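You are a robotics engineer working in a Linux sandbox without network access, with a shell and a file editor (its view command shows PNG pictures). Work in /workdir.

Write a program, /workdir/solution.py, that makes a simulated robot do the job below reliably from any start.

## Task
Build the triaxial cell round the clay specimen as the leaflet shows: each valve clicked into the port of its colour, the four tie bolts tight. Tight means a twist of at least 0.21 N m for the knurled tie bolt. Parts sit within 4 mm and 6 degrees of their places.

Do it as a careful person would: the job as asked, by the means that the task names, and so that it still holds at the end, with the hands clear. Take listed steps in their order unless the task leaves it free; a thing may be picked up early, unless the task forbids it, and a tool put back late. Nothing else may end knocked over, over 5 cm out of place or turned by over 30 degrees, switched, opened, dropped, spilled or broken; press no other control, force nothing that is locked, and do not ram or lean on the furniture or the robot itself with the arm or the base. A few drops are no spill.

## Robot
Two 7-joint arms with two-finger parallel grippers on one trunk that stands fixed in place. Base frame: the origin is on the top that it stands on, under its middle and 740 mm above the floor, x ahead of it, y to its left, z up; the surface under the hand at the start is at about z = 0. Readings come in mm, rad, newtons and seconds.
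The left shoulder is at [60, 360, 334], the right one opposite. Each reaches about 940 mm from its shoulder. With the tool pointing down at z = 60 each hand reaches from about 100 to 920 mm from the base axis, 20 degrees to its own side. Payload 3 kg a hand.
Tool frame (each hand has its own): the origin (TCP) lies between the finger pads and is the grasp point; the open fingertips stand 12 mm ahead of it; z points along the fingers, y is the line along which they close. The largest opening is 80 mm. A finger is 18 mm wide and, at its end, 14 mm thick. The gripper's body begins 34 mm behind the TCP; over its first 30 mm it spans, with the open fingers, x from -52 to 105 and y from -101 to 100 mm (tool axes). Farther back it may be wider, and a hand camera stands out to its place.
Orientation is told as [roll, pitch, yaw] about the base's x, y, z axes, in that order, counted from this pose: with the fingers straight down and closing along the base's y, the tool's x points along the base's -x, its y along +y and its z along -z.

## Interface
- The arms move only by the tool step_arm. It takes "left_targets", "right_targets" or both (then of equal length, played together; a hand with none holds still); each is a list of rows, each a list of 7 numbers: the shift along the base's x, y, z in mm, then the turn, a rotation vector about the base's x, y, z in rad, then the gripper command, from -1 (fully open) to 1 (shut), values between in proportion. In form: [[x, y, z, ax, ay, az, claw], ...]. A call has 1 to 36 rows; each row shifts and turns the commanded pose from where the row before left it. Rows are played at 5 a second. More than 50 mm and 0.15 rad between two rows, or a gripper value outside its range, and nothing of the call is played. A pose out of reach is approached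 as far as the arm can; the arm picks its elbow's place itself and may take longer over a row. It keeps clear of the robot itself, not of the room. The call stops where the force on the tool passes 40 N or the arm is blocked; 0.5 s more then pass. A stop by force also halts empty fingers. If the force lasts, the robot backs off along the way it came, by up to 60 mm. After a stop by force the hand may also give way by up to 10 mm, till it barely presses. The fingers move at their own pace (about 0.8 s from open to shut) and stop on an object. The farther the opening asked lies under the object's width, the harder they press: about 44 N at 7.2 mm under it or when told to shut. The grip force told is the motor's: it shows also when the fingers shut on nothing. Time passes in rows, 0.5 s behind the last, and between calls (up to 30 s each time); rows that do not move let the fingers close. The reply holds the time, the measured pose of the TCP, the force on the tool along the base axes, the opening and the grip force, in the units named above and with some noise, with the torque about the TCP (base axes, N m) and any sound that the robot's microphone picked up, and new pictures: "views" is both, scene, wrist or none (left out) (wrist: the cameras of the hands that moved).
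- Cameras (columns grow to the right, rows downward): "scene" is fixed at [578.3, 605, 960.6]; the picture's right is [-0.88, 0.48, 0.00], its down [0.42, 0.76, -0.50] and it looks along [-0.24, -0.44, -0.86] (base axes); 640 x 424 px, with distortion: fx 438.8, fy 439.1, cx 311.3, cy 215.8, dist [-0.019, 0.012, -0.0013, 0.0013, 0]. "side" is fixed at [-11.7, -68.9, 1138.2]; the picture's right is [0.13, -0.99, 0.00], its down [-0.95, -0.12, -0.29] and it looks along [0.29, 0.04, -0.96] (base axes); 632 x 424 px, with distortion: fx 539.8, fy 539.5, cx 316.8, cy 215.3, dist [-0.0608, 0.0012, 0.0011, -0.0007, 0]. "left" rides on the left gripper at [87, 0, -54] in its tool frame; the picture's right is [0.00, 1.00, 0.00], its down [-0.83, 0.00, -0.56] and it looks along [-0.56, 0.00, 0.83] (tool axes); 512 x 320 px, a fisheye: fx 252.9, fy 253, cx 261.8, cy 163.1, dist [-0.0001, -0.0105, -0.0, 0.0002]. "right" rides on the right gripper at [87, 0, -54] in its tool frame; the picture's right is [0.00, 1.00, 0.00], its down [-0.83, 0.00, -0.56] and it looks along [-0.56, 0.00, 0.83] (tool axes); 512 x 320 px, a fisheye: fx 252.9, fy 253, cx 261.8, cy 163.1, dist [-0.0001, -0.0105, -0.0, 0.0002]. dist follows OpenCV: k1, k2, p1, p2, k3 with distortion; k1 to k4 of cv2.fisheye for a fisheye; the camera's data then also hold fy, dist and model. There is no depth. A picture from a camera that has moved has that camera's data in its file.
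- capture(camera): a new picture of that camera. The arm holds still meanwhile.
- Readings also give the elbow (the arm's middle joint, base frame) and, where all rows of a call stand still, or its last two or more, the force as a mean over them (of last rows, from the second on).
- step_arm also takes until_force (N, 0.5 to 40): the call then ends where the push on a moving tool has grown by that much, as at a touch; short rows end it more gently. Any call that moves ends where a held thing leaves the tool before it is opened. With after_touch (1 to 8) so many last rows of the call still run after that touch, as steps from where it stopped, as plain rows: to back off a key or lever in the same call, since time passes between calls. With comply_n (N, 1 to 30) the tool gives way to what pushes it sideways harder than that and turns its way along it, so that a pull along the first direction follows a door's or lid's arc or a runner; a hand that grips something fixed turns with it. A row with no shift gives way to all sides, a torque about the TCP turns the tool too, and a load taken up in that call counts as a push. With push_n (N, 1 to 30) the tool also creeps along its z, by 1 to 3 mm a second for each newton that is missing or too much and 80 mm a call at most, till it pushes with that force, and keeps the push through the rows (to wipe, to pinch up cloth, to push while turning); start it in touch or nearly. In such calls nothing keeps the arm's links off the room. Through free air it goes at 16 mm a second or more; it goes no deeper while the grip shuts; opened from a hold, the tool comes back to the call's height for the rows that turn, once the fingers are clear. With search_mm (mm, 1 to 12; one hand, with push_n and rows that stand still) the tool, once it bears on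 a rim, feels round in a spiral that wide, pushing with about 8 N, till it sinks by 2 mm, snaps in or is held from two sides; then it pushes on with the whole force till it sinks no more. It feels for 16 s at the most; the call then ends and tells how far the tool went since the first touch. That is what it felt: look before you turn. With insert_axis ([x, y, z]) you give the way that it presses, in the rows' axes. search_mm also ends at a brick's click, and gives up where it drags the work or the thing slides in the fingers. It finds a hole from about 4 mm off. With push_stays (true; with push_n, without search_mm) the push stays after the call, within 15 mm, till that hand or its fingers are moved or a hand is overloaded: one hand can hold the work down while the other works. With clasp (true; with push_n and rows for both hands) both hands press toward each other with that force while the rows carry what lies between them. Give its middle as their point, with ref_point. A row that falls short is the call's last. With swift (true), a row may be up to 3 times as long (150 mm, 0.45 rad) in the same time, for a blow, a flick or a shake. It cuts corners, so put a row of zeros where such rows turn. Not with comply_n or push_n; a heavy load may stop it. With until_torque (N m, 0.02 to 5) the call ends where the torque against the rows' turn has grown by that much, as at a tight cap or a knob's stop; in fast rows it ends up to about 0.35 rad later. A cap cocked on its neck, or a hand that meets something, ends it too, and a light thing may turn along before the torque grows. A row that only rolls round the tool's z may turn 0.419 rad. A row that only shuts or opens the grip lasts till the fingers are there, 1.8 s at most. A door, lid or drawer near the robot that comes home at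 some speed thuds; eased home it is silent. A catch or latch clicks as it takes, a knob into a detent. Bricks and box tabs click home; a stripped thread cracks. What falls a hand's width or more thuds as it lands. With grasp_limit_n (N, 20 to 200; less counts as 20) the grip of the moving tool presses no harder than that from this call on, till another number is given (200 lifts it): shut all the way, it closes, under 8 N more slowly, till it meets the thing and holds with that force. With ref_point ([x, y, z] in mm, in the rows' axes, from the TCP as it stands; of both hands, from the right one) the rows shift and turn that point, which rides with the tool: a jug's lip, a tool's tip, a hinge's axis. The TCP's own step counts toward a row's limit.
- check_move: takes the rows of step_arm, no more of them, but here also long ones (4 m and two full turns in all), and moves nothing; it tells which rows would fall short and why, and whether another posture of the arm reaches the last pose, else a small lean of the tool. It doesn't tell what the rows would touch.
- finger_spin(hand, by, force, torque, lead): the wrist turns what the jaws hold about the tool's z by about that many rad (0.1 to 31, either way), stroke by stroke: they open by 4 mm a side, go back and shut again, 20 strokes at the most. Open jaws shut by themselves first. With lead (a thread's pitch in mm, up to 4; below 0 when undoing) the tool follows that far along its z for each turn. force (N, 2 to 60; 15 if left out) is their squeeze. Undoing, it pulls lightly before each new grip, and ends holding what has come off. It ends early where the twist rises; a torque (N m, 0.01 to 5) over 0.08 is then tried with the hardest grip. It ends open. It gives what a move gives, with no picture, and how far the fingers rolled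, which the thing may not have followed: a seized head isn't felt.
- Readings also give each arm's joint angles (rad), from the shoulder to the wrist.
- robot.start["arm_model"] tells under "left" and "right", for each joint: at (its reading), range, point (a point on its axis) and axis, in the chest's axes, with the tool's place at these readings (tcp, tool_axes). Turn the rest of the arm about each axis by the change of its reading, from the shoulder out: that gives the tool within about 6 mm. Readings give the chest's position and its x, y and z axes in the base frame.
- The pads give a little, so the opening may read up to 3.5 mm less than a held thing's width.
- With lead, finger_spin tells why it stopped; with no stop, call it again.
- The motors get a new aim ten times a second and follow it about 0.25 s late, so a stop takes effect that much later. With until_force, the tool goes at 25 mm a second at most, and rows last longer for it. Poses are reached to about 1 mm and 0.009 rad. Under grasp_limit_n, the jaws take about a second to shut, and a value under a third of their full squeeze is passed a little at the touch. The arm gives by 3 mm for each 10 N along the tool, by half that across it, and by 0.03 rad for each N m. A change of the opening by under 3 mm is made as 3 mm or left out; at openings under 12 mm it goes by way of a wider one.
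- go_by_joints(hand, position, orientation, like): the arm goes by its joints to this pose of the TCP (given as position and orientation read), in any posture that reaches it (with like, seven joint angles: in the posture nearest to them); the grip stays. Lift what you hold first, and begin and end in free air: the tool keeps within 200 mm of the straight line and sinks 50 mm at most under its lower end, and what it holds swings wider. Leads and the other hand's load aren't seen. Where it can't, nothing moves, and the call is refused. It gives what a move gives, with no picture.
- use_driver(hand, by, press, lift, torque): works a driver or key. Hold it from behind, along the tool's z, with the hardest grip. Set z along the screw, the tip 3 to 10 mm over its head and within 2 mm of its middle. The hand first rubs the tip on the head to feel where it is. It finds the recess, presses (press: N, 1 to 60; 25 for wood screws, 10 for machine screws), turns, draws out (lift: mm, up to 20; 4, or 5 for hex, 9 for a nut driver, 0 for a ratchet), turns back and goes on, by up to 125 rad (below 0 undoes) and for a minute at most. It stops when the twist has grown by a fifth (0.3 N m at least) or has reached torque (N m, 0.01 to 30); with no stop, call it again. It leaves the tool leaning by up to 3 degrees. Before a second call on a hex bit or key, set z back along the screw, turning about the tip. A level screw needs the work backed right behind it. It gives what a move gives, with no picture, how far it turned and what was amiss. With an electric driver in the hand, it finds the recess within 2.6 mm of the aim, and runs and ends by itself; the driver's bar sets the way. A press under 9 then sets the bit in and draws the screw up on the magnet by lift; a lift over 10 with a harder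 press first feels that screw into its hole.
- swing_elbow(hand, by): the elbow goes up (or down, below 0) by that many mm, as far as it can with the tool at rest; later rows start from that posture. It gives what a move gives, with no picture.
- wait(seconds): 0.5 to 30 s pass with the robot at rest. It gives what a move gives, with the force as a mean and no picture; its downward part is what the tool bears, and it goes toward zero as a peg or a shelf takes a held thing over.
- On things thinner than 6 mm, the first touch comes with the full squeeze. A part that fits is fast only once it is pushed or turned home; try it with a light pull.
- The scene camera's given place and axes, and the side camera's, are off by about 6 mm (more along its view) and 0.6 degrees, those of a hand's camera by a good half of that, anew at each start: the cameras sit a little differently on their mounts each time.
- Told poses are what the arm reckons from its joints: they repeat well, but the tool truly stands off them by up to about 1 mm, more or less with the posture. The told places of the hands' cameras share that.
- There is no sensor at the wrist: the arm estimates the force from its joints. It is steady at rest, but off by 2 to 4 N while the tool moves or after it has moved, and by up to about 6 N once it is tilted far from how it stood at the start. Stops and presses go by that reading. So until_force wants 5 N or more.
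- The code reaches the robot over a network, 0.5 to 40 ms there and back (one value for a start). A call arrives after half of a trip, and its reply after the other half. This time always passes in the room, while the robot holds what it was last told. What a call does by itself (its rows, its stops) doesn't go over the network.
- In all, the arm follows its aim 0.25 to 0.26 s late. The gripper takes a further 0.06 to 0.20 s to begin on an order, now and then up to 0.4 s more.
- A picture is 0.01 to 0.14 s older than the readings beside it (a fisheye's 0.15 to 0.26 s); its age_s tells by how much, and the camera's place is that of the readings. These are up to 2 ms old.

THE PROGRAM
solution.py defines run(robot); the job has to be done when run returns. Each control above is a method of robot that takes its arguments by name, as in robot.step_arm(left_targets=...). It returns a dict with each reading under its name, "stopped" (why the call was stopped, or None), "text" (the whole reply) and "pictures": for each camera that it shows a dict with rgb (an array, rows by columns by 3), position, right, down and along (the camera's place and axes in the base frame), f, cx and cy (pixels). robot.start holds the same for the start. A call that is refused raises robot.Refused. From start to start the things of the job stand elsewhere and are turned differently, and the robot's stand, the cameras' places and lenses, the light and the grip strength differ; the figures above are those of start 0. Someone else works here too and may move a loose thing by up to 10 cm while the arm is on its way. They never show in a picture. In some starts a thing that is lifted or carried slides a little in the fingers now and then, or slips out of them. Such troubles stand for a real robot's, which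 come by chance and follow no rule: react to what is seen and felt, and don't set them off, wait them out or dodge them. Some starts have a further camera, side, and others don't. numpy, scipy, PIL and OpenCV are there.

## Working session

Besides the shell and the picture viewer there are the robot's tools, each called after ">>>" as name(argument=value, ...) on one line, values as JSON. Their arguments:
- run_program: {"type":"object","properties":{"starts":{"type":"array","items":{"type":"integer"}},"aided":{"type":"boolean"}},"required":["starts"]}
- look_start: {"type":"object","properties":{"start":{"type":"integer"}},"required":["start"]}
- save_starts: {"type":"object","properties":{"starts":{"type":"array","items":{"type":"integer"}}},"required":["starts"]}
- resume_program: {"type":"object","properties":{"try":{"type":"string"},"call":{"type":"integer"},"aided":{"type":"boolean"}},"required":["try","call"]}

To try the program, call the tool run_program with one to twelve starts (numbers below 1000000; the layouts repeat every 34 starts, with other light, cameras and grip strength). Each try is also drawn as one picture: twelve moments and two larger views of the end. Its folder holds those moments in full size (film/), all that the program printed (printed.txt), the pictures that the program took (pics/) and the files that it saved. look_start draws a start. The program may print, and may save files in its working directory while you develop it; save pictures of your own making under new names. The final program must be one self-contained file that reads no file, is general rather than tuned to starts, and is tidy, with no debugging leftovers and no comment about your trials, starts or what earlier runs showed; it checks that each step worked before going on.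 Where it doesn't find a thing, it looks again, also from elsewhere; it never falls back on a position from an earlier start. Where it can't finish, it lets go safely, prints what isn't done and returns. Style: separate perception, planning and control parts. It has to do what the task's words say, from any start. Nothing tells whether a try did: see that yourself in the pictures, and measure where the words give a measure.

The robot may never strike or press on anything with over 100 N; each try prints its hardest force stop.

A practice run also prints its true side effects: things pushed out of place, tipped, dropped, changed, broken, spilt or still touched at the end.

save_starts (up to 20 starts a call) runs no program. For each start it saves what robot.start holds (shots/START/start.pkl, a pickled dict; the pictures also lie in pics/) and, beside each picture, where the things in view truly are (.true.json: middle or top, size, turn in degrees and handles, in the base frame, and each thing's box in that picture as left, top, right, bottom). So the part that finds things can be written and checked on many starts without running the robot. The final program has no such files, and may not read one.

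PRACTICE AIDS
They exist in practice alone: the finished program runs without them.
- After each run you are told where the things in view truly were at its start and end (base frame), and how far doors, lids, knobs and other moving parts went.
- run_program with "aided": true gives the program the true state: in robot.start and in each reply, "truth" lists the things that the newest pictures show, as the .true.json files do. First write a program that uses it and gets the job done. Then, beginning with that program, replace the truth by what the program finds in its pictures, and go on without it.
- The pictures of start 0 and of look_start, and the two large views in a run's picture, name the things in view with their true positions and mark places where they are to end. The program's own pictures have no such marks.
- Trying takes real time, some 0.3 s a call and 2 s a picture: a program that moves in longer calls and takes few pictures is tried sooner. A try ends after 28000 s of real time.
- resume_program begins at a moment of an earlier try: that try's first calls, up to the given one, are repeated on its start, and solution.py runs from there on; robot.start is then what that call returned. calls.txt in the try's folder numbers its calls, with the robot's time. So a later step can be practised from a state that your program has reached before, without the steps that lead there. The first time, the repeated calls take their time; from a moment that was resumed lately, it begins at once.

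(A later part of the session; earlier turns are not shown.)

View /workdir/tmp/hang.png

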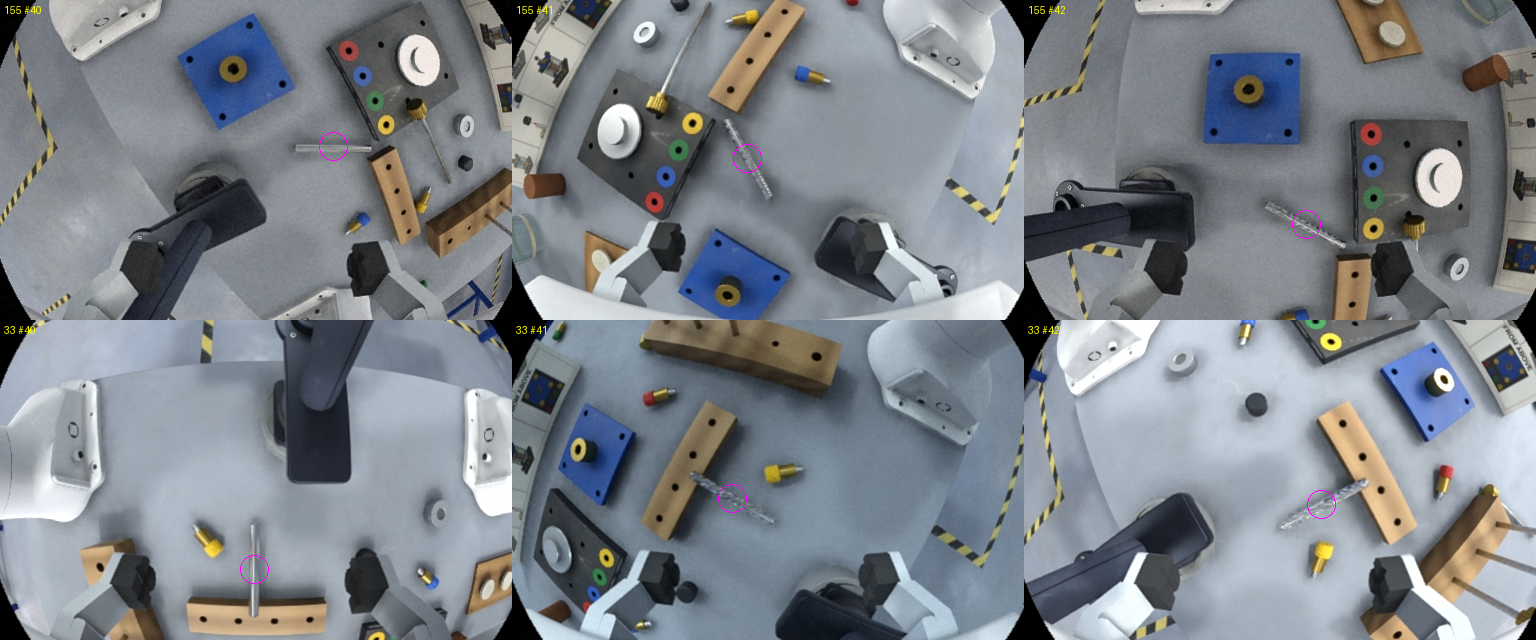

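```bash
cd /workdir && md5sum solution.py && wc -l src/*.py && cat src/g_moves.py
```

```text
d487b949b1aad3ec786b42af14c98b23  solution.py
    15 src/a_head.py
   145 src/b_geom.py
    69 src/c_parts.py
   174 src/d1_view.py
   196 src/d2_looks.py
   227 src/d3_find.py
   128 src/d4_stock.py
   170 src/e_kin.py
   284 src/f_plan.py
   438 src/g_moves.py
   216 src/h_ctrl.py
   495 src/j_job.py
   506 src/k_steps.py
  3063 total
# ============================================================================
# Planning: where a hand may go to look, to grasp and to put down
# ============================================================================

YAWS = np.radians(np.arange(-180, 180, 15))
FINE_YAWS = np.radians(np.arange(-180, 180, 10))
SURVEY_POINTS = [(470, 60), (130, 110), (250, 260), (480, 290), (480, 540), (230, 550)]
# Postures in which an arm points away from the table, with its broad shoulder turned either way.
PARKING = np.array([[-0.5, -0.48, -0.5, 2.24, -0.23, 1.33, 0.1], [-1.9, -0.16, 0.0, 2.05, 0.0, 1.25, 0.0]])
# How far a hand can tilt either way with its fingertips on the table.
LOW_TILTS = (-0.45, 0.8)


def standing(cost, pose):
    return Option(cost, [pose, pose], None)


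def parking_posture(chain, now, point):
    """The posture that leaves the other hand most room above a point; of two that leave enough, the nearer."""
    links = chain.spheres(PARKING, np.zeros((0, 4)))[:, chain.link_of == 0]
    room = np.minimum(norm((links - point)[..., :2]).min(-1), 175)
    return PARKING[np.argmax(room - norm(PARKING - now))]


def viewing_options(eye, point, distance, yaw, insist, slants=(0.0, 0.15, 0.3), screens=()):
    """Tool poses that aim the hand's camera at a point and past the screens, best of all at the first slant."""
    options = []
    for turned, slant, farther in itertools.product(YAWS[::2], slants, (0, 50, 120)):
        R = Pose.tool(point, yaw + turned, 0.6 - slant).R
        tool = Pose(point - R @ eye.mount([0, 0, distance + farther]), R)
        options.append(standing(3 * abs(slant - slants[0]) + insist * abs(turned) + farther / 200, tool))
    sights = np.array([option.way[0](eye.mount.p) for option in options]) - point
    hidden = sum((solid.first_hit(point, sights, 8.0) < 1 for solid in screens), np.zeros(len(options))) > 0
    return [option._replace(cost=option.cost + 8 * blind, note=OPEN_HAND) for option, blind in zip(options, hidden)]


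def hovering_options(point, height, yaw):
    """Upright tool poses straight above a point, near that height and yaw."""
    return [standing(4 * abs(turned) + higher / 30, Pose.tool(vec(point[:2], height + higher), yaw + turned))
            for turned in (0, 0.3, -0.3, 0.6, -0.6) for higher in (0, 30, 60, 100, 150)]


# height and offset place the TCP on the part; width is what the jaws then read.
# A grip serves to "fit" the part, to "pass" it to the other hand, or only to "shift" it on the table.
Grip = namedtuple("Grip", "height offset opening force width release lean use", defaults=[0.0, "fit"])
GRIPS = {
    "valve": Grip(45, 0, 32, 200, 19, 28, 0.0),
    "ring": Grip(13, 43, 22, 30, 6.8, 16, 0.15),
    "stone": Grip(13, 0, 52, 30, 36.5, 46, 0.0),
    "specimen": Grip(62, 0, 52, 20, 37.8, 48, 0.75),
    "cap": Grip(16, 0, 52, 30, 37.2, 48, 0.3),
    "chamber": Grip(134, 43, 22, 200, 7, 16, 0.3),
    "plate": Grip(35, 0, 48, 200, 32, 44, 0.3),
    "bolt": Grip(184, 0, 42, 200, 27.5, 38, 0.3),
    "piston": Grip(106, 0, 28, 200, 12, 22, 0.3),
    "anvil": Grip(16, 0, 40, 30, 25.6, 36, 0.45),
}
# A long part that lies or stands on its head is held low, so that the other hand can take its top.
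LOW_GRIPS = {
    "valve": Grip(19, 0, 28, 200, 15, 28, use="pass"),
    "specimen": Grip(32, 0, 52, 20, 37.8, 48, use="pass"),
    "bolt": Grip(125, 0, 22, 200, 7.5, 20, use="pass"),
    "piston": Grip(58, 0, 26, 200, 11.5, 24, use="pass"),
}
OPEN_HAND = Grip(0, 0, 80, 0, None, 80)
# How far from its low grip a lying rod may also be taken.
ROD_SHIFTS = {"bolt": (0, 25, -25, -50, -75), "piston": (0, 18, -18, -33)}
# The shifts, tilts and leans with which a long part that lies in a tight corner may be taken.
AWKWARD_GRASPS = {
    "bolt": ((0, 30, -30, -60, -85), (0, 0.35, -0.35, 0.7), (0, 0.1, -0.1, 0.22, -0.22)),
    "piston": ((0, 25, -25, 42, -42), (0, 0.35, -0.35, 0.7), (0, 0.07, -0.07, 0.12, -0.12)),
    "specimen": ((6, 30, -18), (0, 0.35, -0.35, -0.6, 0.7, 0.95), (0, 0.18, -0.18, 0.35, -0.35)),
}
HOVER = 60.0
FINGERTIP = 12.0


def from_above(cost, tool, lift=HOVER, note=None):
    return Option(cost, [tool, tool.shifted(lift * EZ)], note)


def tip_depth(tool, opening=0.0):
    """How far below the TCP the fingertips' lowest corner is."""
    return np.abs(tool.R[2]) @ vec(9, opening / 2 + 14, FINGERTIP)


def off_the_table(tool, level=0.0, opening=0.0):
    """The pose drawn back along the fingers until their tips clear the table, or another level."""
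    return tool.shifted(max(level + tip_depth(tool, opening) + 1.5 - tool.p[2], 0) * tool.axis / tool.axis[2])


def level_of(name, pose):
    """The height of a part's lowest point."""
    solids = solids_of({name: pose})
    return min(s.pose.p[2] - np.abs(s.pose.R[2]) @ s.half - s.rounding * norm(s.pose.R[2, :2]) for s in solids)


def grasps(name, pose):
    """The ways to grasp a part, whether it stands, lies or stands on its head."""
    kind, upness = kind_of(name), pose.axis[2]
    if upness > 0.8:
        in_cell = kind == "bolt" and pose.p[2] > DECK / 2
        return upright_grasps(pose, GRIPS[kind], 190 if in_cell else HOVER + 15)
    if kind in STUBBY:
        return tipping_grasps(kind, pose)
    if kind not in LOW_GRIPS:
        return []
    if upness < -0.8:
        return upright_grasps(pose, LOW_GRIPS[kind]._replace(height=LOW_GRIPS[kind].height - 4))
    return lying_grasps(kind, pose, bearing(pose.axis), LOW_GRIPS[kind])


def lying_grasps(kind, pose, yaw, low_grip, shifts=None, tilts=(0, 0.15, -0.15, 0.3, -0.3), leans=(0,)):
    """Grasps across a lying part, with the hand tilted along it and leaning round it."""
    slope = 0.15 * np.trunc(pose.axis[2] / dot(pose.axis, heading(yaw)) / 0.2)
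    level, options = level_of(kind, pose), []
    shifts = shifts or ROD_SHIFTS.get(kind, (0,))
    for shift, askew, tilt, lean in itertools.product(shifts, (0, 0.2, -0.2), tilts, leans):
        grip = low_grip._replace(height=low_grip.height + shift)
        R = turn(lean * pose.axis) @ Pose.tool(pose.p, yaw + askew, tilt - slope).R
        point = pose(grip.height * EZ)
        tool = off_the_table(Pose(point + 5 * turn(lean * pose.axis) @ EZ, R), level, grip.opening)
        if not lean or dot(point - tool.p, tool.axis) < FINGERTIP - 1.5:
            cost = abs(shift) / 20 + 5 * abs(askew) + 10 * abs(tilt) + 8 * abs(lean)
            options.append(from_above(cost, tool, note=grip))
    return options


def righting_tilt(held):
    """The tilt in which a hand on the table holds its load most nearly upright."""
    return np.clip(np.arctan2(held.axis[0], -held.axis[2]), *LOW_TILTS)


def tipping_grasps(kind, pose):
    """Grasps of a short part, best of all those from which it can be turned farthest towards upright."""
    grip = GRIPS[kind]._replace(height=TURNED[kind][0][2] / 2, use="shift")
    level = level_of(kind, pose)
    yaws = YAWS if pose.axis[2] < -0.8 else bearing(pose.axis) + vec(0, np.pi)
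    options = []
    for yaw, tilt in itertools.product(yaws, np.linspace(*LOW_TILTS, 8)):
        tool = off_the_table(backed_off(Pose.tool(middle_of(kind, pose), yaw, tilt), 4), level)
        gain = abs(righting_tilt(tool.inverse() * pose) - tilt)
        options.append(from_above(8 * (np.ptp(LOW_TILTS) - gain), tool, note=grip))
    return options


def upright_grasps(pose, grip, lift=HOVER + 15):
    tilts = [tilt for tilt in np.arange(-5, 6) * 0.15 if abs(tilt) < grip.lean + 0.01]
    lean = turn_onto(EZ, pose.axis * np.sign(pose.axis[2]))
    options = []
    for yaw, tilt, offset in itertools.product(YAWS, tilts, sorted({grip.offset, -grip.offset})):
        R = lean @ Pose.tool(pose.p, yaw, tilt).R
        tool = off_the_table(Pose(pose(grip.height * EZ) + offset * R[:, 1], R))
        options.append(from_above(8 * abs(tilt), tool, lift, grip))
    return options


def footprint(name, pose):
    """Points round a turned part as it is seen from above."""
    sections = TURNED[kind_of(name)]
    if abs(pose.axis[2]) > 0.8:
        return pose.p + circle(max(sections)[0], 0, 48)
    rim = [np.linspace([0, -r, z], [0, r, z], 21) for r, *ends in sections for z in ends]
    rim += [np.linspace([0, s * r, a], [0, s * r, b], 21) for r, a, b in sections for s in (1, -1)]
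    return np.vstack(rim) @ [np.zeros(3), np.cross(EZ, pose.axis), pose.axis] + pose.p


def pinches(name, pose):
    """Any grasps of a part that will do for taking it out of a tight corner."""
    kind, options = kind_of(name), grasps(name, pose)
    if kind == "valve" and abs(pose.axis[2]) < 0.8:
        options += lying_pinches(name, pose)
    elif kind in LOW_GRIPS and abs(pose.axis[2]) < 0.8:
        width = LOW_GRIPS[kind].width
        grip = LOW_GRIPS[kind]._replace(opening=width + 8, release=width + 10, use="shift")
        for way in (1, -1):
            options += lying_grasps(kind, pose, bearing(way * pose.axis), grip, *AWKWARD_GRASPS[kind])
    elif kind in ("stone", "specimen", *STUBBY) and pose.axis[2] > 0.8:
        touched = pose((TURNED[kind][0][2] - (12 if kind == "specimen" else 3.5)) * EZ)
        for yaw, tilt in itertools.product(YAWS, (-0.3, -0.45, -0.6, -0.75, 0.7, 0.85, 1.0)):
            tool = off_the_table(backed_off(Pose.tool(touched, yaw, tilt), 6))
            options.append(from_above(6 * abs(tilt), tool, HOVER, GRIPS[kind]._replace(use="shift")))
    return options


def lying_pinches(name, pose):
    """Grasps from side to side or from end to end, wherever the pads find faces that lie opposite each other."""
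    rim, centre, level = footprint(name, pose), middle_of(name, pose), level_of(name, pose)
    options = []
    for askew in FINE_YAWS:
        yaw = bearing(pose.axis) + askew
        ahead, aside = heading(yaw), heading(yaw + np.pi / 2)
        x, y = (rim - centre) @ ahead, (rim - centre) @ aside
        for middle in np.arange(x.min() + 2, x.max(), 2.0):
            pad, swept = np.abs(x - middle) < 8, np.abs(x - middle) < 11
            low, high = y[swept].min(), y[swept].max()
            first, second = x[pad & (y < y[pad].min() + 0.6)], x[pad & (y > y[pad].max() - 0.6)]
            skew = max(first.min() - second.max(), second.min() - first.max(), 0) / np.ptp(y[pad])
            if (skew < 0.35 and np.ptp(y[pad]) > 40) or (abs(wrap(askew, np.pi)) < 0.55 and np.ptp(y[pad]) > 14):
                point = centre + middle * ahead + (low + high) / 2 * aside
                opening = 6 * np.ceil((high - low + 5) / 6)
                grip = Grip(dot(point - pose.p, pose.axis), 0, opening, 30, None, opening + 3, use="shift")
                cost = 5 * abs(wrap(askew, np.pi / 2)) + abs(middle - 2.5 * np.cos(askew)) / 8
                for tilt in (0, 0.3, -0.3, -0.47, 0.7, 0.85):
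                    tool = off_the_table(Pose.tool(point, yaw, tilt), level)
                    options.append(from_above(cost + 6 * abs(tilt), tool, HOVER, grip))
    return options


def tightness(room, spots, radius):
    """How hard it would be to grasp a low part of that radius at each of some spots on the table."""
    tilts = (0.0, *LOW_TILTS)
    carried = np.vstack([room.chain.hand, finger_spheres(2 * radius + 12)])
    R = np.array([Pose.tool(EZ, yaw, tilt).R for yaw in YAWS[::2] for tilt in tilts])
    cost = np.minimum(crowding(ease(room.tool_gaps(spots[:, None] + 16 * EZ, R, carried), carried[:, 3])), 20)
    return np.sort(cost + 6 * np.abs(np.tile(tilts, len(R) // 3)))[:, :6].mean(1)


def finger_placings(name, pose, opening):
    """Tool poses in which a face of one finger stands beside a low part.

    Each comes with its cost, the way that it faces and the point where it is to touch.
    """
    centre = middle_of(name, pose) * [1, 1, 0]
    rim = footprint(name, pose) - centre
    heights = (7, 13 if kind_of(name) == "valve" else 19) if name != "piston" else (4,)
    for facing, side, tilt in itertools.product(range(len(FINE_YAWS)), (1, -1), np.arange(-4, 7) * 0.14):
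        way, along = heading(FINE_YAWS[facing] + vec(0, np.pi / 2))
        x, y = rim @ along, rim @ way
        for height in heights:
            tool = off_the_table(backed_off(Pose.tool(centre + height * EZ, bearing(side * along), tilt), 8))
            tool = tool.shifted(along * dot(centre - tool(vec(0, 0, 8)), along))
            for off, face in itertools.product(np.ptp(x) * vec(0, 0.25, -0.25), (opening / 2, -opening / 2 - 14)):
                touch = off * along + y[np.abs(x - off) < 13].min() * way
                cost = 10 * abs(off) / np.ptp(x) + 3 * abs(tilt) + height / 12
                yield cost, facing, touch, tool.shifted(touch + (face - 3) * way)


def shoves(room, name, pose, count=1200):
    """Ways to push a low part along the table with one finger of the open hand, to where there is more room."""
    kind = kind_of(name)
    if not (kind in STUBBY or kind in LOW_GRIPS and abs(pose.axis[2]) < 0.8) or level_of(name, pose) > 5:
        return []
    grip, distances = OPEN_HAND, vec(30, 50, 75)
    carried = np.vstack([room.chain.hand, finger_spheres(grip.opening)])
    shifts = (heading(FINE_YAWS)[:, None] * distances[:, None]).reshape(-1, 3)
    middle, length = middle_of(name, pose), TURNED[kind][-1][2]
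    ends, solids = middle * [1, 1, 0] + shifts, room.solids + room.own
    gaps = room.gaps(ends + 12 * EZ, 14, solids)
    if length > 60:
        gaps = np.minimum(gaps, room.gaps(pose(grid(0, 0, (0, length))) + shifts[:, None], 0, solids).min(1))
    free = np.minimum.accumulate(gaps.reshape(-1, 3), 1).ravel() > 0
    outcome = np.where(free, tightness(room, ends, 12) + norm(shifts) / 60, np.inf)
    asides = np.cross(EZ, unit(shifts))
    breadths = np.ptp(footprint(name, pose) @ asides.T, axis=0)
    placings = list(finger_placings(name, pose, grip.opening))
    p, R = map(np.array, zip(*((tool.p, tool.R) for *_, tool in placings)))
    crowded = crowding(ease(room.tool_gaps(p, R, carried), carried[:, 3]))
    options = []
    for k in np.argsort(crowded + [cost for cost, *_ in placings])[:min(count, np.isfinite(crowded).sum())]:
        cost, facing, touch, start = placings[k]
        skews = angle_between(shifts, heading(FINE_YAWS[facing]))
        tried = np.flatnonzero((skews < 0.4) & (np.abs(asides @ touch) < 0.33 * breadths))
        costs = cost + outcome[tried] + 3 * skews[tried]
        costs[ease(room.tool_gaps(start.p + shifts[tried], start.R, carried), carried[:, 3]) < 3] = np.inf
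        if np.isfinite(costs).any():
            end = start.shifted(shifts[tried[costs.argmin()]])
            options.append(Option(costs.min(), [end.shifted(HOVER * EZ), end, start, start.shifted(HOVER * EZ)], grip))
    return options


def pokes(room, name, pose, rod, held):
    """Ways to push a short part along the table with the end of a held rod, which leans across the way of the push."""
    middle, spheres, options = middle_of(name, pose) * [1, 1, 0], load_spheres(rod, held), []
    rim, radius = footprint(name, pose) - middle, TURNED[kind_of(rod)][0][0]
    for yaw, distance in itertools.product(FINE_YAWS, (45, 75)):
        way, aside = heading(yaw + vec(0, np.pi / 2))
        path = middle + np.linspace(20, distance, 4)[:, None] * way
        if room.gaps(path + 12 * EZ, 14, room.solids + room.own).min() < 3:
            continue
        skew = abs(wrap(yaw - bearing(pose.axis), np.pi / 2)) * (abs(pose.axis[2]) < 0.8)
        cost = tightness(room, path[-1:], 12)[0] + distance / 60 + 4 * skew
        tip = middle + 11 * EZ + way * ((rim[np.abs(rim @ aside) < radius + 3] @ way).min() - radius - 4)
        for side, tilt in itertools.product((1, -1), (-0.7, -0.5, -0.3, 0.0, 0.3, 0.5, 0.7)):
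            R = Pose.tool(middle, yaw + side * np.pi / 2, tilt).R
            start = Pose(tip - R @ held(3 * EZ), R)
            end = start.shifted((distance + 4) * way)
            if room.tool_gaps(np.linspace(start.p, end.p, 6), R, spheres).min() > 3:
                poses = [end.shifted(HOVER * EZ), end, start, start.shifted(HOVER * EZ)]
                options.append(Option(cost + 2 * abs(tilt), poses, GRIPS[kind_of(rod)]))
    return options


def raisings(name, pose):
    """Ways to pinch the wall of a lying tube at a mouth, best its upper one, and to stand it up on its far edge."""
    (radius, _, length), middle = TURNED[name][0], middle_of(name, pose)
    grip = GRIPS[name]._replace(height=length - 4, use="shift")
    options = []
    for end, side, tilt, swivel in itertools.product((1, -1), (1, -1), (1.2, 1.1), (0, 0.4, -0.4, 0.8, -0.8)):
        outward = heading(bearing(end * pose.axis))
        hinge, swing = np.cross(outward, EZ), []
        lying = Pose.tool((grip.height - length / 2) * outward + side * grip.offset * hinge, bearing(outward), tilt)
        for angle in np.linspace(np.pi / 2, 0, 7):
            rise = (length / 2 + 1.5) * np.sin(angle) + radius * (np.cos(angle) - 1)
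            swing.append(Pose(middle + rise * EZ, turn(swivel * angle * EZ) @ turn(angle * hinge)) * lying)
        way = [swing[0].shifted(HOVER * EZ), *swing, backed_off(swing[-1])]
        options.append(Option(5 * (1.2 - tilt) + 6 * abs(swivel) + 20 * (end < 0), way, grip))
    return options


def open_spots(room, middle, near, count=10):
    """Points round the table's middle with room for a part and a hand, the most open and nearest first."""
    spots = grid(np.arange(120, 501, 20), middle[1] + np.arange(-380, 381, 20), 0)
    gaps = room.tool_gaps(spots, np.eye(3), np.array([[0, 0, 10, 10], [0, 0, 70, 45], [0, 0, 150, 80.0]]))
    cost = np.maximum(vec(50, 25, 40) - gaps, 0).sum(-1) / 8 + norm((spots - near)[:, :2]) / 120
    for _ in range(count):
        spot = spots[cost.argmin()]
        cost[norm(spots - spot) < 70] = np.inf
        yield spot


def laying_tilts(name, held):
    """The tilts in which a hand may put its load down, best first: upright if that can stand so, else flat."""
    kind, hangs = kind_of(name), held.axis[2] < -0.7
    if kind not in LOW_GRIPS or kind == "specimen" and hangs:
        return [righting_tilt(held)]
    if kind in RODS and hangs:
        return [1.25, 1.05, 0.85, 0.6]
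    return [0.6 * (held.axis[2] < -0.9)]


def laying_options(room, spot, name, held):
    """Ways to put a held part down on a spot of the table."""
    tilts, load, options = laying_tilts(name, held), load_spheres(name, held), []
    for yaw, tilt in itertools.product(YAWS, tilts):
        tool = Pose.tool(spot, yaw, tilt)
        lift = max(0.5 - level_of(name, tool * held), tip_depth(tool) + 1.5)
        tool = tool.shifted(vec((spot - solids_of({name: tool * held})[0].pose.p)[:2], lift))
        clear = room.tool_gaps(tool.p, tool.R, load).min()
        if clear > 8:
            options.append(from_above(max(35 - clear, 0) / 5 + 30 * (tilts[0] - tilt) ** 2, tool))
    return options


def closed_on(tool, pose, grip):
    """Where a part lies in the tool frame once the jaws have shut on it and squared it."""
    held = tool.inverse() * pose
    point = held(grip.height * EZ)
    endwise = abs(held.axis[1]) > 0.7
    squared = turn_onto(held.axis, EY * np.sign(held.axis[1]) if endwise else unit(held.axis * [1, 0, 1]))
    point[1] = np.sign(point[1]) * grip.offset
    return Pose(point - squared @ held.axis * grip.height, squared @ held.R)


def aligned(tool, held, point, axis=EZ, square_to=None):
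    """The pose near that tool pose which sets a held part on a point and along an axis.

    With square_to, its sides also come parallel to that yaw.
    """
    R = turn_onto(tool.R @ held.axis, axis) @ tool.R
    if square_to is not None:
        R = turn(EZ * wrap(square_to - bearing(R @ held.R[:, 0]), np.pi / 2)) @ R
    return Pose(point - R @ held.p, R)


def screwed(tool, angle):
    """The poses that an upright tool goes through as it turns clockwise by an angle, the last one first."""
    return [tool.nudged(vec(0, 0, 0, 0, 0, -share * angle)) for share in ((1, 2 / 3, 1 / 3, 0) if angle else (0,))]


def setting_options(held, point, lift, square_to=None, twist=0.0):
    """Ways to set a held part on a point from above, and to turn it there by twist."""
    yaws = YAWS if square_to is None else YAWS[::6]
    tools = [aligned(Pose.tool(point, yaw), held, point, EZ, square_to) for yaw in yaws]
    return [Option(0, screwed(tool, twist) + [tool.shifted(lift * EZ)], None) for tool in tools]


def backed_off(tool, by=HOVER):
    return tool.shifted(-by * tool.axis)


def offering_options(held, height, side):
    """Ways for a hand on that side to hold a part out, top first, to the other hand."""
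    options = []
    best_slope = np.clip(0.8 - 0.5 * np.arctan2(held.axis[2], -held.axis[0]), 0, 0.9)
    places = grid((330, 250, 410), (0, -80, 80), (300, 380, 460))
    for (x, y, z), yaw, slope in itertools.product(places, (0, 0.5, -0.5), (0, -0.3)):
        tool = Pose.tool([x, y, z], yaw - side * np.pi / 2, -best_slope - slope)
        axis = tool.R @ -EX
        tool = aligned(tool, held, tool.p - height * axis, axis)
        cost = abs(x - 330) / 150 + abs(y) / 150 + (z - 300) / 60 + abs(yaw) + abs(slope)
        options.append(Option(cost, [tool, backed_off(tool)], None))
    return options


def taking_options(giver, part, grip):
    """Grasps, from its top, of a part that another tool holds low."""
    closing = unit(giver.R[:, 1] - part.axis * dot(giver.R[:, 1], part.axis))
    options = []
    for y, tilt in itertools.product((closing, -closing), (0, 0.2, -0.2, 0.4, -0.4)):
        tool = Pose(part(grip.height * EZ), turn(tilt * y) @ np.array([np.cross(y, -part.axis), y, -part.axis]).T)
        options.append(Option(3 - 3 * dot(tool.R[:, 0], giver.axis) + 15 * abs(tilt), [tool, backed_off(tool)], grip))
    return options


def axes_at(tool, held):
    """Directions across the jaws, along their closing and up the load, as rows."""
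    up = tool.R @ held.axis
    return np.array([np.cross(tool.R[:, 1], up), tool.R[:, 1], up])


def swung(pose, pivot, point, by):
    """The pose turned about a pivot, so that a point which rides with it is shifted by that much."""
    R = turn_onto(point - pivot, point + by - pivot)
    return Pose(pivot + R @ (pose.p - pivot), R @ pose.R)


def likeliest_spot(misses, spread, catch=1.0):
    """Where to try next for a hole that lies within spread (x, y) of nought and was missed at those spots."""
    spots = grid(*np.outer(spread, np.linspace(-4, 4, 33)), 0)[:, :2]
    belief = np.exp(-norm(spots / spread) ** 1.5)
    for miss in misses:
        belief *= 0.03 + ramp(norm(spots - miss), 0.6 * catch, 1.4 * catch)
    return spots[(ramp(cdist(spots, spots), 1.4 * catch, 0.6 * catch) @ belief).argmax()]


Stroke = namedtuple("Stroke", "angle opening")


def winding_options(head, angles):
    """Ways to come down on a bolt's head and to turn it by strokes."""
    options = []
    for yaw, angle in itertools.product(YAWS[::2], angles):
        way = screwed(Pose.tool(head, yaw), angle) + [Pose.tool(head + 45 * EZ, yaw)]
        options.append(Option(1.5 * (max(angles) - angle), way, Stroke(angle, GRIPS["bolt"].release)))
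    return options
```

```bash
cd /workdir && cat src/j_job.py
```

```text
# ============================================================================
# The job: moves, looks and grasps
# ============================================================================

WayOut = namedtuple("WayOut", "point direction")
Errand = namedtuple("Errand", [*Plan._fields, "parked"])


class Workshop:
    """The robot's moves, looks and grasps, of which the steps of the job are made."""

    def __init__(self, robot):
        self.rig = Rig(robot)
        self.things, self.arms = self.rig.things, list(self.rig.arms.values())
        self.able = self.arms
        self.fitted = []
        self.lost = {}

    # ---- getting about ----

    def plans(self, arm, options, without=(), opening=None, load=True, other_q=None):
        """The options that the arm can follow, best first."""
        room = self.rig.room(arm, without, other_q)
        steps = 1 if all(o.way[0] is o.way[-1] for o in options) else 4
        return best_ways(room, arm.hand, options, arm.carried(opening, load), arm.q, steps)

    def best_plan(self, arms, options, without, opening=None):
        """The best plan that any of the arms can follow, with the other arm parked; or None.

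        The jaws are as wide as each option's note says, unless an opening is given.
        """
        plans = []
        for arm, width in itertools.product(arms, sorted({opening or option.note.opening for option in options})):
            group = [option for option in options if opening or option.note.opening == width]
            other = self.rig.other(arm)
            parked = parking_posture(other.chain, other.q, group[0].way[0].p)
            plans += [(plan, parked) for plan in self.plans(arm, group, without, width, False, parked)[:1]]
        return min((Errand(*plan, parked) for plan, parked in plans), key=lambda plan: plan.cost, default=None)

    @contextmanager
    def shunning(self, arm, posture):
        """A posture in which the arm fails is shunned from then on."""
        try:
            yield
        except Trouble:
            if arm.holds or not arm.load:
                arm.shunned.append(posture)
            raise

    def travel(self, arm, posture):
        with self.shunning(arm, posture):
            self.rig.travel(arm, posture)

    def go(self, arm, options, tries=3):
        """Takes the arm to the best of the options that it gets to."""
        plans = self.plans(arm, options)
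        if not plans:
            raise Trouble(f"the {arm.hand} hand has no room")
        try:
            self.travel(arm, plans[0].entry)
        except Trouble:
            if tries == 1:
                raise
            self.go(arm, options, tries - 1)

    def enter(self, plan):
        """Clears the other arm away, and brings the plan's arm to its entry."""
        arm = self.rig.arms[plan.hand]
        self.park(self.rig.other(arm), plan.parked)
        if not arm.load:
            arm.set_opening(plan.option.note.opening)
        self.travel(arm, plan.entry)
        return arm

    def park(self, arm, posture=PARKING[0]):
        """Takes an arm out of the way; if the other one hinders that, it goes first."""
        try:
            self.rig.travel(arm, posture, roughly=20)
        except Trouble:
            self.rig.travel(self.rig.other(arm), PARKING[0], roughly=20)
            self.rig.travel(arm, posture, roughly=20)

    def approach(self, arm, tool, direction=EZ, short=0.0, guarded=0.0):
        """Lines up with a pose and goes straight in, to that much short of it; the guarded end goes by feel."""
        start = tool.shifted(direction * dot(arm.pose.p - tool.p, direction))
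        if norm(arm.pose.twist_to(start) * vec(1, 1, 1, 100, 100, 100)) > 2:
            arm.glide(start, 60)
        arm.way_out = WayOut(start.p, direction)
        if dot(arm.pose.p - tool.p, direction) > short + guarded + 3:
            arm.glide(tool.shifted((short + guarded) * direction), 70)
        if guarded:
            arm.settle(tool.shifted((short + guarded) * direction))
            if arm.feel(tool.p + short * direction - arm.pose.p, 9, 25):
                if dot(arm.pose.p - tool.p, direction) > short + 2:
                    raise Trouble(f"the {arm.hand} hand meets something on its way in")
                short = dot(arm.pose.p - tool.p, direction) + 1
        arm.settle(tool.shifted(short * direction))

    def lower(self, arm, tool, force=6.0, beyond=0.0, speed=8.0, along=0.0):
        """Lowers the load gently to a tool pose, or a little beyond; returns by how much it stayed short."""
        arm.feel(arm.way_to(tool, along) - beyond * EZ, force, speed)
        self.check_grip(arm)
        return arm.pose.p[2] - tool.p[2]

    def leave(self, arm):
        """Takes the hand back out the way it came in, as far as the arm can follow that."""
        if arm.way_out:
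            point, direction = arm.way_out
            arm.glide(arm.pose.shifted(direction * dot(point - arm.pose.p, direction)), 80, within=np.inf)
            arm.way_out = None

    # ---- looking ----

    def survey(self, yaw=0.0):
        """Pictures of the whole table, taken from above everything on it."""
        views = []
        self.things["unseen"] = Pose()
        try:
            for arm in self.arms:
                self.park(self.rig.other(arm))
                arm.set_opening(arm.OPEN)
                side, own = arm.chain.side, []
                for x, y in SURVEY_POINTS[::side]:
                    self.go(arm, viewing_options(arm.eye, vec(x, side * y, 0), 430, side * yaw, 0.3 + abs(yaw)))
                    own.append(self.rig.look(arm))
                arm.eye.white = np.median([view.table_colour() for view in own], axis=0)
                views += own
        finally:
            del self.things["unseen"]
        return views

    def calibrate(self, arm):
        """Turns the hand round above the base, at two heights, to learn how its camera sits."""
        self.park(self.rig.other(arm))
        base, views = self.things["base"], []
        for height, yaws in ((260, (-3, -1, 1, 3)), (130, (3.4, 1.2, -1.2, -3.4))):
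            for yaw in yaws:
                for plan in self.plans(arm, hovering_options(base([0, -24, 0]), height, yaw * np.pi / 4))[:1]:
                    self.travel(arm, plan.entry)
                    views.append(self.of(self.rig.look(arm), "base"))
        fit = calibrate(views, base)
        if fit is None or fit.quality < 0.7:
            raise Trouble(f"the {arm.hand} camera's pictures of the base do not agree")
        self.things["base"] = fit.pose
        return fit

    def get_bearings(self):
        """Finds all things on the table, and learns how the two cameras sit."""
        views = self.survey()
        stock = take_stock(views)
        if len(stock) <= len(STOCK):
            views += self.survey(np.pi / 2)
            stock = take_stock(views)
        if not {"base", "leaflet", "bolt rack"} <= set(stock):
            raise Trouble("the base, the leaflet or the bolt rack is not seen")
        self.things.update(stock)
        for arm in self.arms[::-1]:
            self.calibrate(arm)
        self.things.update(take_stock(views), base=self.things["base"])

    def of(self, view, name):
        """The view as far as nothing else hides that part in it."""
        loads = {arm.load: arm.pose * arm.held for arm in self.arms if arm.load}
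        return view.behind(solids_of({**self.things, **loads}, [name]))

    @property
    def landmark(self):
        """The part by which the cell is found: the base, until the plate hides it."""
        return "plate" if "plate" in self.fitted else "base"

    def note(self, name, pose):
        """Notes where a part is; the rest of the cell goes along with its landmark."""
        if name == self.landmark == "plate":
            pose = Pose.flat(pose.p, self.things[name].yaw + wrap(pose.yaw - self.things[name].yaw, np.pi / 2))
        if name == self.landmark:
            moved = pose * self.things[name].inverse()
            for part in {"base", *self.fitted} & set(self.things):
                self.things[part] = moved * self.things[part]
        self.things[name] = as_fallen(name, pose, self.lost.pop(name, self.things.get(name, pose)))

    def locate(self, view, name):
        """Finds a resting part in a close view, at its known place or not far from it."""
        view, known = self.of(view, name), self.things[name]
        fit = measure_around([view], name, known)
        pose = fit.pose
        if fit.quality < look_of(name).least - 0.05:
            pose = find([view], name, self.things, [(resting_as(name, known), known.p, 130)])
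        if pose is None:
            self.lost[name] = known
            raise Trouble(f"the {name} is not where it was")
        self.note(name, pose)
        return self.things[name]

    def view_from(self, point, distance, yaw, slant=0.0):
        """A picture of a point from about that far and that side, taken by the free hand that gets the best view."""
        free = [arm for arm in self.arms if not arm.load]
        room = self.rig.room(free[0])
        screens = [solid for solid in room.solids + room.own if solid.distance(point) > 10]
        options = viewing_options(free[0].eye, point, distance, yaw, 1.0, (slant, 0.3 - slant, 0.15, 0.5, 0.7), screens)
        plan = self.best_plan(free, options, [])
        if plan is None:
            raise Trouble("no hand has room for a look")
        return self.rig.look(self.enter(plan))

    def lookouts(self, name):
        """Yields pictures in which to search for a part, with the trials for that: near by first, then all over."""
        last = self.lost.get(name)
        as_it_was = [(resting_as(name, last), last.p, 130)] if last else []

        def trials(centre, reach):
            return as_it_was + (hiding_places(name, self.things, centre, reach) if name != self.landmark else [])

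        if last:
            yield [self.view_from(last.p - 50 * heading(yaw), 310, yaw) for yaw in (0, 2.1, -2.1)], trials(last.p, 190)
        for yaw in (0.0, np.pi / 2) if not any(arm.load for arm in self.arms) else ():
            yield self.survey(yaw), trials(TABLE_MIDDLE, TABLE_REACH)

    def examine(self, name, pose):
        """Looks closely at a part that may have tumbled; returns how it truly lies, or None if it is not there."""
        if kind_of(name) not in (*LOW_GRIPS, *STUBBY) and pose.axis[2] > 0.8:
            return pose
        middle, size = middle_of(name, pose), TURNED[kind_of(name)][-1][2]
        self.things[name] = pose
        try:
            views = [self.of(self.view_from(middle, 165 + size / 3, yaw, 0.3), name) for yaw in (1.0, 3.1, -1.0)]
        finally:
            del self.things[name]
        found = find(views, name, self.things, hiding_places(name, self.things, middle, 20 + size / 2))
        return confirmed(views, name, [found, pose] if found else [pose])

    def seek(self, name):
        """Searches for a part that has gone astray."""
        if name != self.landmark:
            self.things.pop(name, None)
        ruled_out = []
        for views, trials in self.lookouts(name):
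            views = [self.of(view, name) for view in views]
            pose = rod_in_rack(views, name, self.things) if kind_of(name) in RODS else None
            if pose:
                return self.note(name, pose)
            for _ in range(3):
                guess = find(views, name, self.things, trials, ruled_out)
                if guess is None:
                    break
                pose = self.examine(name, guess)
                if pose:
                    return self.note(name, pose)
                ruled_out.append(guess.p)
        raise Trouble(f"the {name} is not to be found")

    # ---- grasping and letting go ----

    def check_grip(self, arm):
        if not arm.holds:
            raise Trouble(f"the {arm.load} has left the hand")

    def check_load(self, arm, view):
        """Makes sure that the hand still holds its load, and sees how it lies there now."""
        self.check_grip(arm)
        fit = measure_held(view, arm.load, arm.held)
        if fit.quality > 0.3:
            arm.held = fit.pose

    def sight_rod(self, arm):
        """Holds a rod out for the other hand to see from the side, where even a slight swing in the fingers shows."""
        other, side = self.rig.other(arm), arm.chain.side
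        self.park(other)
        self.go(arm, hovering_options(vec(300, 60 * side, 0), 400, 0.0))
        middle = middle_of(arm.load, arm.pose * arm.held)
        self.go(other, viewing_options(other.eye, middle, 220, side * np.pi / 2, 6.0, (1.1, 0.9, 1.3)))
        fit = measure_swing(self.of(self.rig.look(other), arm.load), arm.load, arm.pose, arm.held)
        self.check_grip(arm)
        if fit.quality > 0.5:
            arm.held = fit.pose

    def grasp(self, arm, name, pose, grip):
        tool = arm.pose
        arm.set_opening(0, grip.force)
        width = arm.opening
        if abs(width - grip.width) > 3 if grip.width else width < 5:
            arm.set_opening(grip.opening)
            if name not in self.fitted and name in self.things:
                self.lost[name] = pose
            raise Trouble(f"the jaws shut to {width:.0f} mm on the {name}")
        arm.load, arm.grip, arm.held = name, grip._replace(width=width), closed_on(tool, pose, grip)
        arm.troubles_with_hold = 0

    def let_go(self, arm):
        """Opens the jaws; returns where that leaves the load."""
        pose = arm.pose * arm.held
        arm.set_opening(arm.grip.release)
        arm.load = None
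        return pose

    def reach_for(self, name, options_for, arms):
        """Brings a hand above a part by the best of options_for(name, pose), and takes a close look.

        Returns the arm, and the plan with its way corrected by that look.
        """
        for _ in range(4):
            planned = self.things[name]
            plan = self.best_plan(arms, options_for(name, planned), [name])
            if plan is None:
                self.lost[name] = planned
                raise Trouble(f"no hand has room at the {name}")
            arm, spot = self.enter(plan), plan.option.note.height * EZ
            pose = self.locate(self.rig.look(arm), name)
            twist = vec(pose(spot) - planned(spot), rotvec_of(turn_onto(planned.axis, pose.axis)))
            if norm(twist[:3]) < 4 and norm(twist[3:]) < 0.15:
                way = [tool.nudged(twist) for tool in plan.option.way]
                return arm, plan._replace(option=plan.option._replace(way=way))
        raise Trouble(f"the {name} does not keep its place")

    def pick(self, name, options_for, arms):
        arm, plan = self.reach_for(name, options_for, arms)
        with self.shunning(arm, plan.inner):
            self.approach(arm, plan.option.way[0], guarded=26)
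            self.grasp(arm, name, self.things[name], plan.option.note)
        del self.things[name]
        self.leave(arm)
        self.check_grip(arm)

    def shoves(self, name, pose):
        return shoves(self.rig.room(self.arms[0], [name]), name, pose)

    def pokes(self, rod, held):
        return lambda name, pose: pokes(self.rig.room(self.arms[0], [name, rod]), name, pose, rod, held)

    def shove(self, name, options_for, arms):
        """Pushes a part along the table."""
        arm, plan = self.reach_for(name, options_for, arms)
        (_, end, start, _), before = plan.option.way, self.things[name]
        with self.shunning(arm, plan.inner):
            self.approach(arm, start, guarded=26)
            self.things[name] = self.lost[name] = before.shifted(0.8 * (end.p - start.p))
            arm.feel(end.p - arm.pose.p, 12, 25)
        self.leave(arm)
        if arm.load:
            self.locate(self.rig.look(arm), name)
        else:
            self.seek(name)
        if norm(self.things[name].p - before.p) < 5:
            arm.shunned.append(plan.inner)

    def stand_up(self, name):
        """Stands a tube that has fallen over on its end."""
        arm, plan = self.reach_for(name, raisings, self.arms)
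        _, *swing, mouth, _ = plan.option.way
        pose = self.things[name]
        if dot(pose.axis, mouth.axis) > 0:
            pose = end_for_end(name, pose)
        with self.shunning(arm, plan.inner):
            self.approach(arm, mouth, -mouth.axis, guarded=26)
            self.grasp(arm, name, pose, plan.option.note)
        del self.things[name]
        for tool in swing[::-1]:
            arm.glide(tool, 35)
            arm.way_out = WayOut(arm.pose.p + HOVER * EZ, EZ)
        self.things[name] = settled(name, self.let_go(arm))
        self.leave(arm)

    def pickers(self, name, pose):
        """The arms that are to pick a part up, so that it ends in a hand that is able to fit it."""
        if pose.axis[2] > 0.8:
            return self.able
        return self.arms if kind_of(name) in STUBBY else [self.rig.other(arm) for arm in self.able]

    def cost_of(self, name, pose, options_for=grasps, arms=None, without=()):
        plan = self.best_plan(arms or self.pickers(name, pose), options_for(name, pose), [name, *without])
        return plan.cost if plan else np.inf

    def get_at(self, name):
        """Picks a part up as it is wanted; in a tight corner it makes do with any grasp, or else with a shove."""
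        if name not in self.things:
            self.seek(name)
        pose = self.things[name]
        if name == "chamber" and pose.axis[2] < 0.8:
            return self.stand_up(name)
        direct, pinched, shoved = self.cost_of(name, pose), np.inf, np.inf
        if direct > 7:
            pinched = self.cost_of(name, pose, pinches, self.arms) + 2
            shoved = self.cost_of(name, pose, self.shoves, self.arms) + 6
        if direct <= min(pinched, shoved):
            self.pick(name, grasps, self.pickers(name, pose))
        elif pinched <= shoved:
            self.pick(name, pinches, self.arms)
        else:
            self.shove(name, self.shoves, self.arms)

    def laying_plan(self, arm):
        """A plan for putting the load down on an open stretch of table, where it is easy to grasp again."""
        name, room = arm.load, self.rig.room(arm, other_q=PARKING[0])
        best, least = None, np.inf
        for spot in open_spots(room, self.things["leaflet"].p, arm.pose.p):
            plan = self.best_plan([arm], laying_options(room, spot, name, arm.held), [], arm.grip.release)
            if plan is None:
                continue
            cost = plan.cost + min(self.cost_of(name, settled(name, plan.option.way[0] * arm.held)), 50)
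            if cost < least:
                best, least = plan, cost
            if least < 8:
                break
        if best is None:
            raise Trouble(f"there is no room to put the {name} down")
        return best

    def set_aside(self, arm):
        name, plan = arm.load, self.laying_plan(arm)
        self.enter(plan)
        self.approach(arm, plan.option.way[0], short=20)
        self.lower(arm, plan.option.way[0], speed=15)
        pose = self.let_go(arm)
        self.things[name] = settled(name, pose)
        self.leave(arm)
        if angle_between(pose.axis, self.things[name].axis) > 0.25:
            self.lost[name] = self.things[name]
            self.seek(name)
            # A short part's ends look alike from the side, but it has not swapped them.
            found = self.things[name]
            if name in STUBBY and abs(found.axis[2]) < 0.8 and dot(found.axis, pose.axis) < -0.3:
                self.things[name] = end_for_end(name, found)

    def hand_over(self, giver):
        """Passes a part that is held low to the other hand, which takes its top."""
        taker, name = self.rig.other(giver), giver.load
        grip = GRIPS[kind_of(name)]
        self.check_load(giver, self.rig.look(giver))
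        for _ in range(3):
            held = giver.held
            grip = grip._replace(height=max(grip.height, giver.grip.height + 24, held.inverse().p[2] + 24))
            for offer in self.plans(giver, offering_options(held, grip.height, giver.chain.side)):
                tool = offer.option.way[0]
                options = taking_options(tool, tool * held, grip)
                takes = self.plans(taker, options, [name], grip.opening, other_q=offer.inner)
                if takes:
                    break
            else:
                self.set_aside(giver)
                raise Trouble(f"the hands have no room to pass the {name}")
            self.travel(giver, offer.inner)
            self.check_load(giver, self.rig.look(giver))
            if angle_between(held.axis, giver.held.axis) < 0.12:
                break
        taker.set_opening(grip.opening)
        self.travel(taker, takes[0].entry)
        view = self.rig.look(taker)
        self.check_grip(giver)
        pose = measure([view], name, giver.pose * giver.held, vec(1.5, 1.5, 1.5, 0.01, 0.01, 0.01), reach=6).pose
        tools = [option.way[0] for option in taking_options(giver.pose, pose, grip)]
        take = min(tools, key=lambda tool: norm(taker.pose.twist_to(tool)[3:]))
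        self.approach(taker, take, -take.axis, guarded=18)
        self.grasp(taker, name, pose, grip)
        self.let_go(giver)
        giver.way_out = WayOut(backed_off(giver.pose).p, -giver.pose.axis)
        self.leave(giver)
        self.leave(taker)

    def take(self, name):
        """Gets a part, by its top, into a hand that is able to fit it; returns that arm."""
        for _ in range(12):
            arm = next((arm for arm in self.arms if arm.load == name), None)
            if arm is None:
                self.get_at(name)
            elif arm.grip.use == "fit" and arm in self.able and arm.held.axis[2] < -0.7:
                return arm
            elif arm.grip.use == "pass" and self.rig.other(arm) in self.able:
                self.hand_over(arm)
            else:
                self.set_aside(arm)
        raise Trouble(f"the {name} does not come into a hand as it should")

    def note_loss(self, name, pose):
        """Notes where a part has gone that left the hand at that pose.  A bolt in the plate stays in its hole."""
        if name in BOLTS and "plate" in self.fitted:
            holes = self.things["plate"](BOLT_HOLES)
            hole = holes[norm(holes - pose.p).argmin()]
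            if norm((hole - pose.p)[:2]) < 10 and pose.p[2] < hole[2]:
                self.things[name] = Pose(vec(hole[:2], DECK))
                return
        self.lost[name] = settled(name, pose)

    def recover(self):
        """Brings the hands back into free air after a trouble, and looks for what has gone astray."""
        for arm in sorted(self.arms, key=lambda arm: arm.way_out is None):
            arm.rest()
            if arm.load and not arm.holds:
                self.note_loss(arm.load, arm.pose * arm.held)
                arm.load = None
            if not arm.load and arm.asked_opening == 0:
                arm.set_opening(arm.grip.release)
            self.leave(arm)
        for name in list(self.lost):
            self.seek(name)
```

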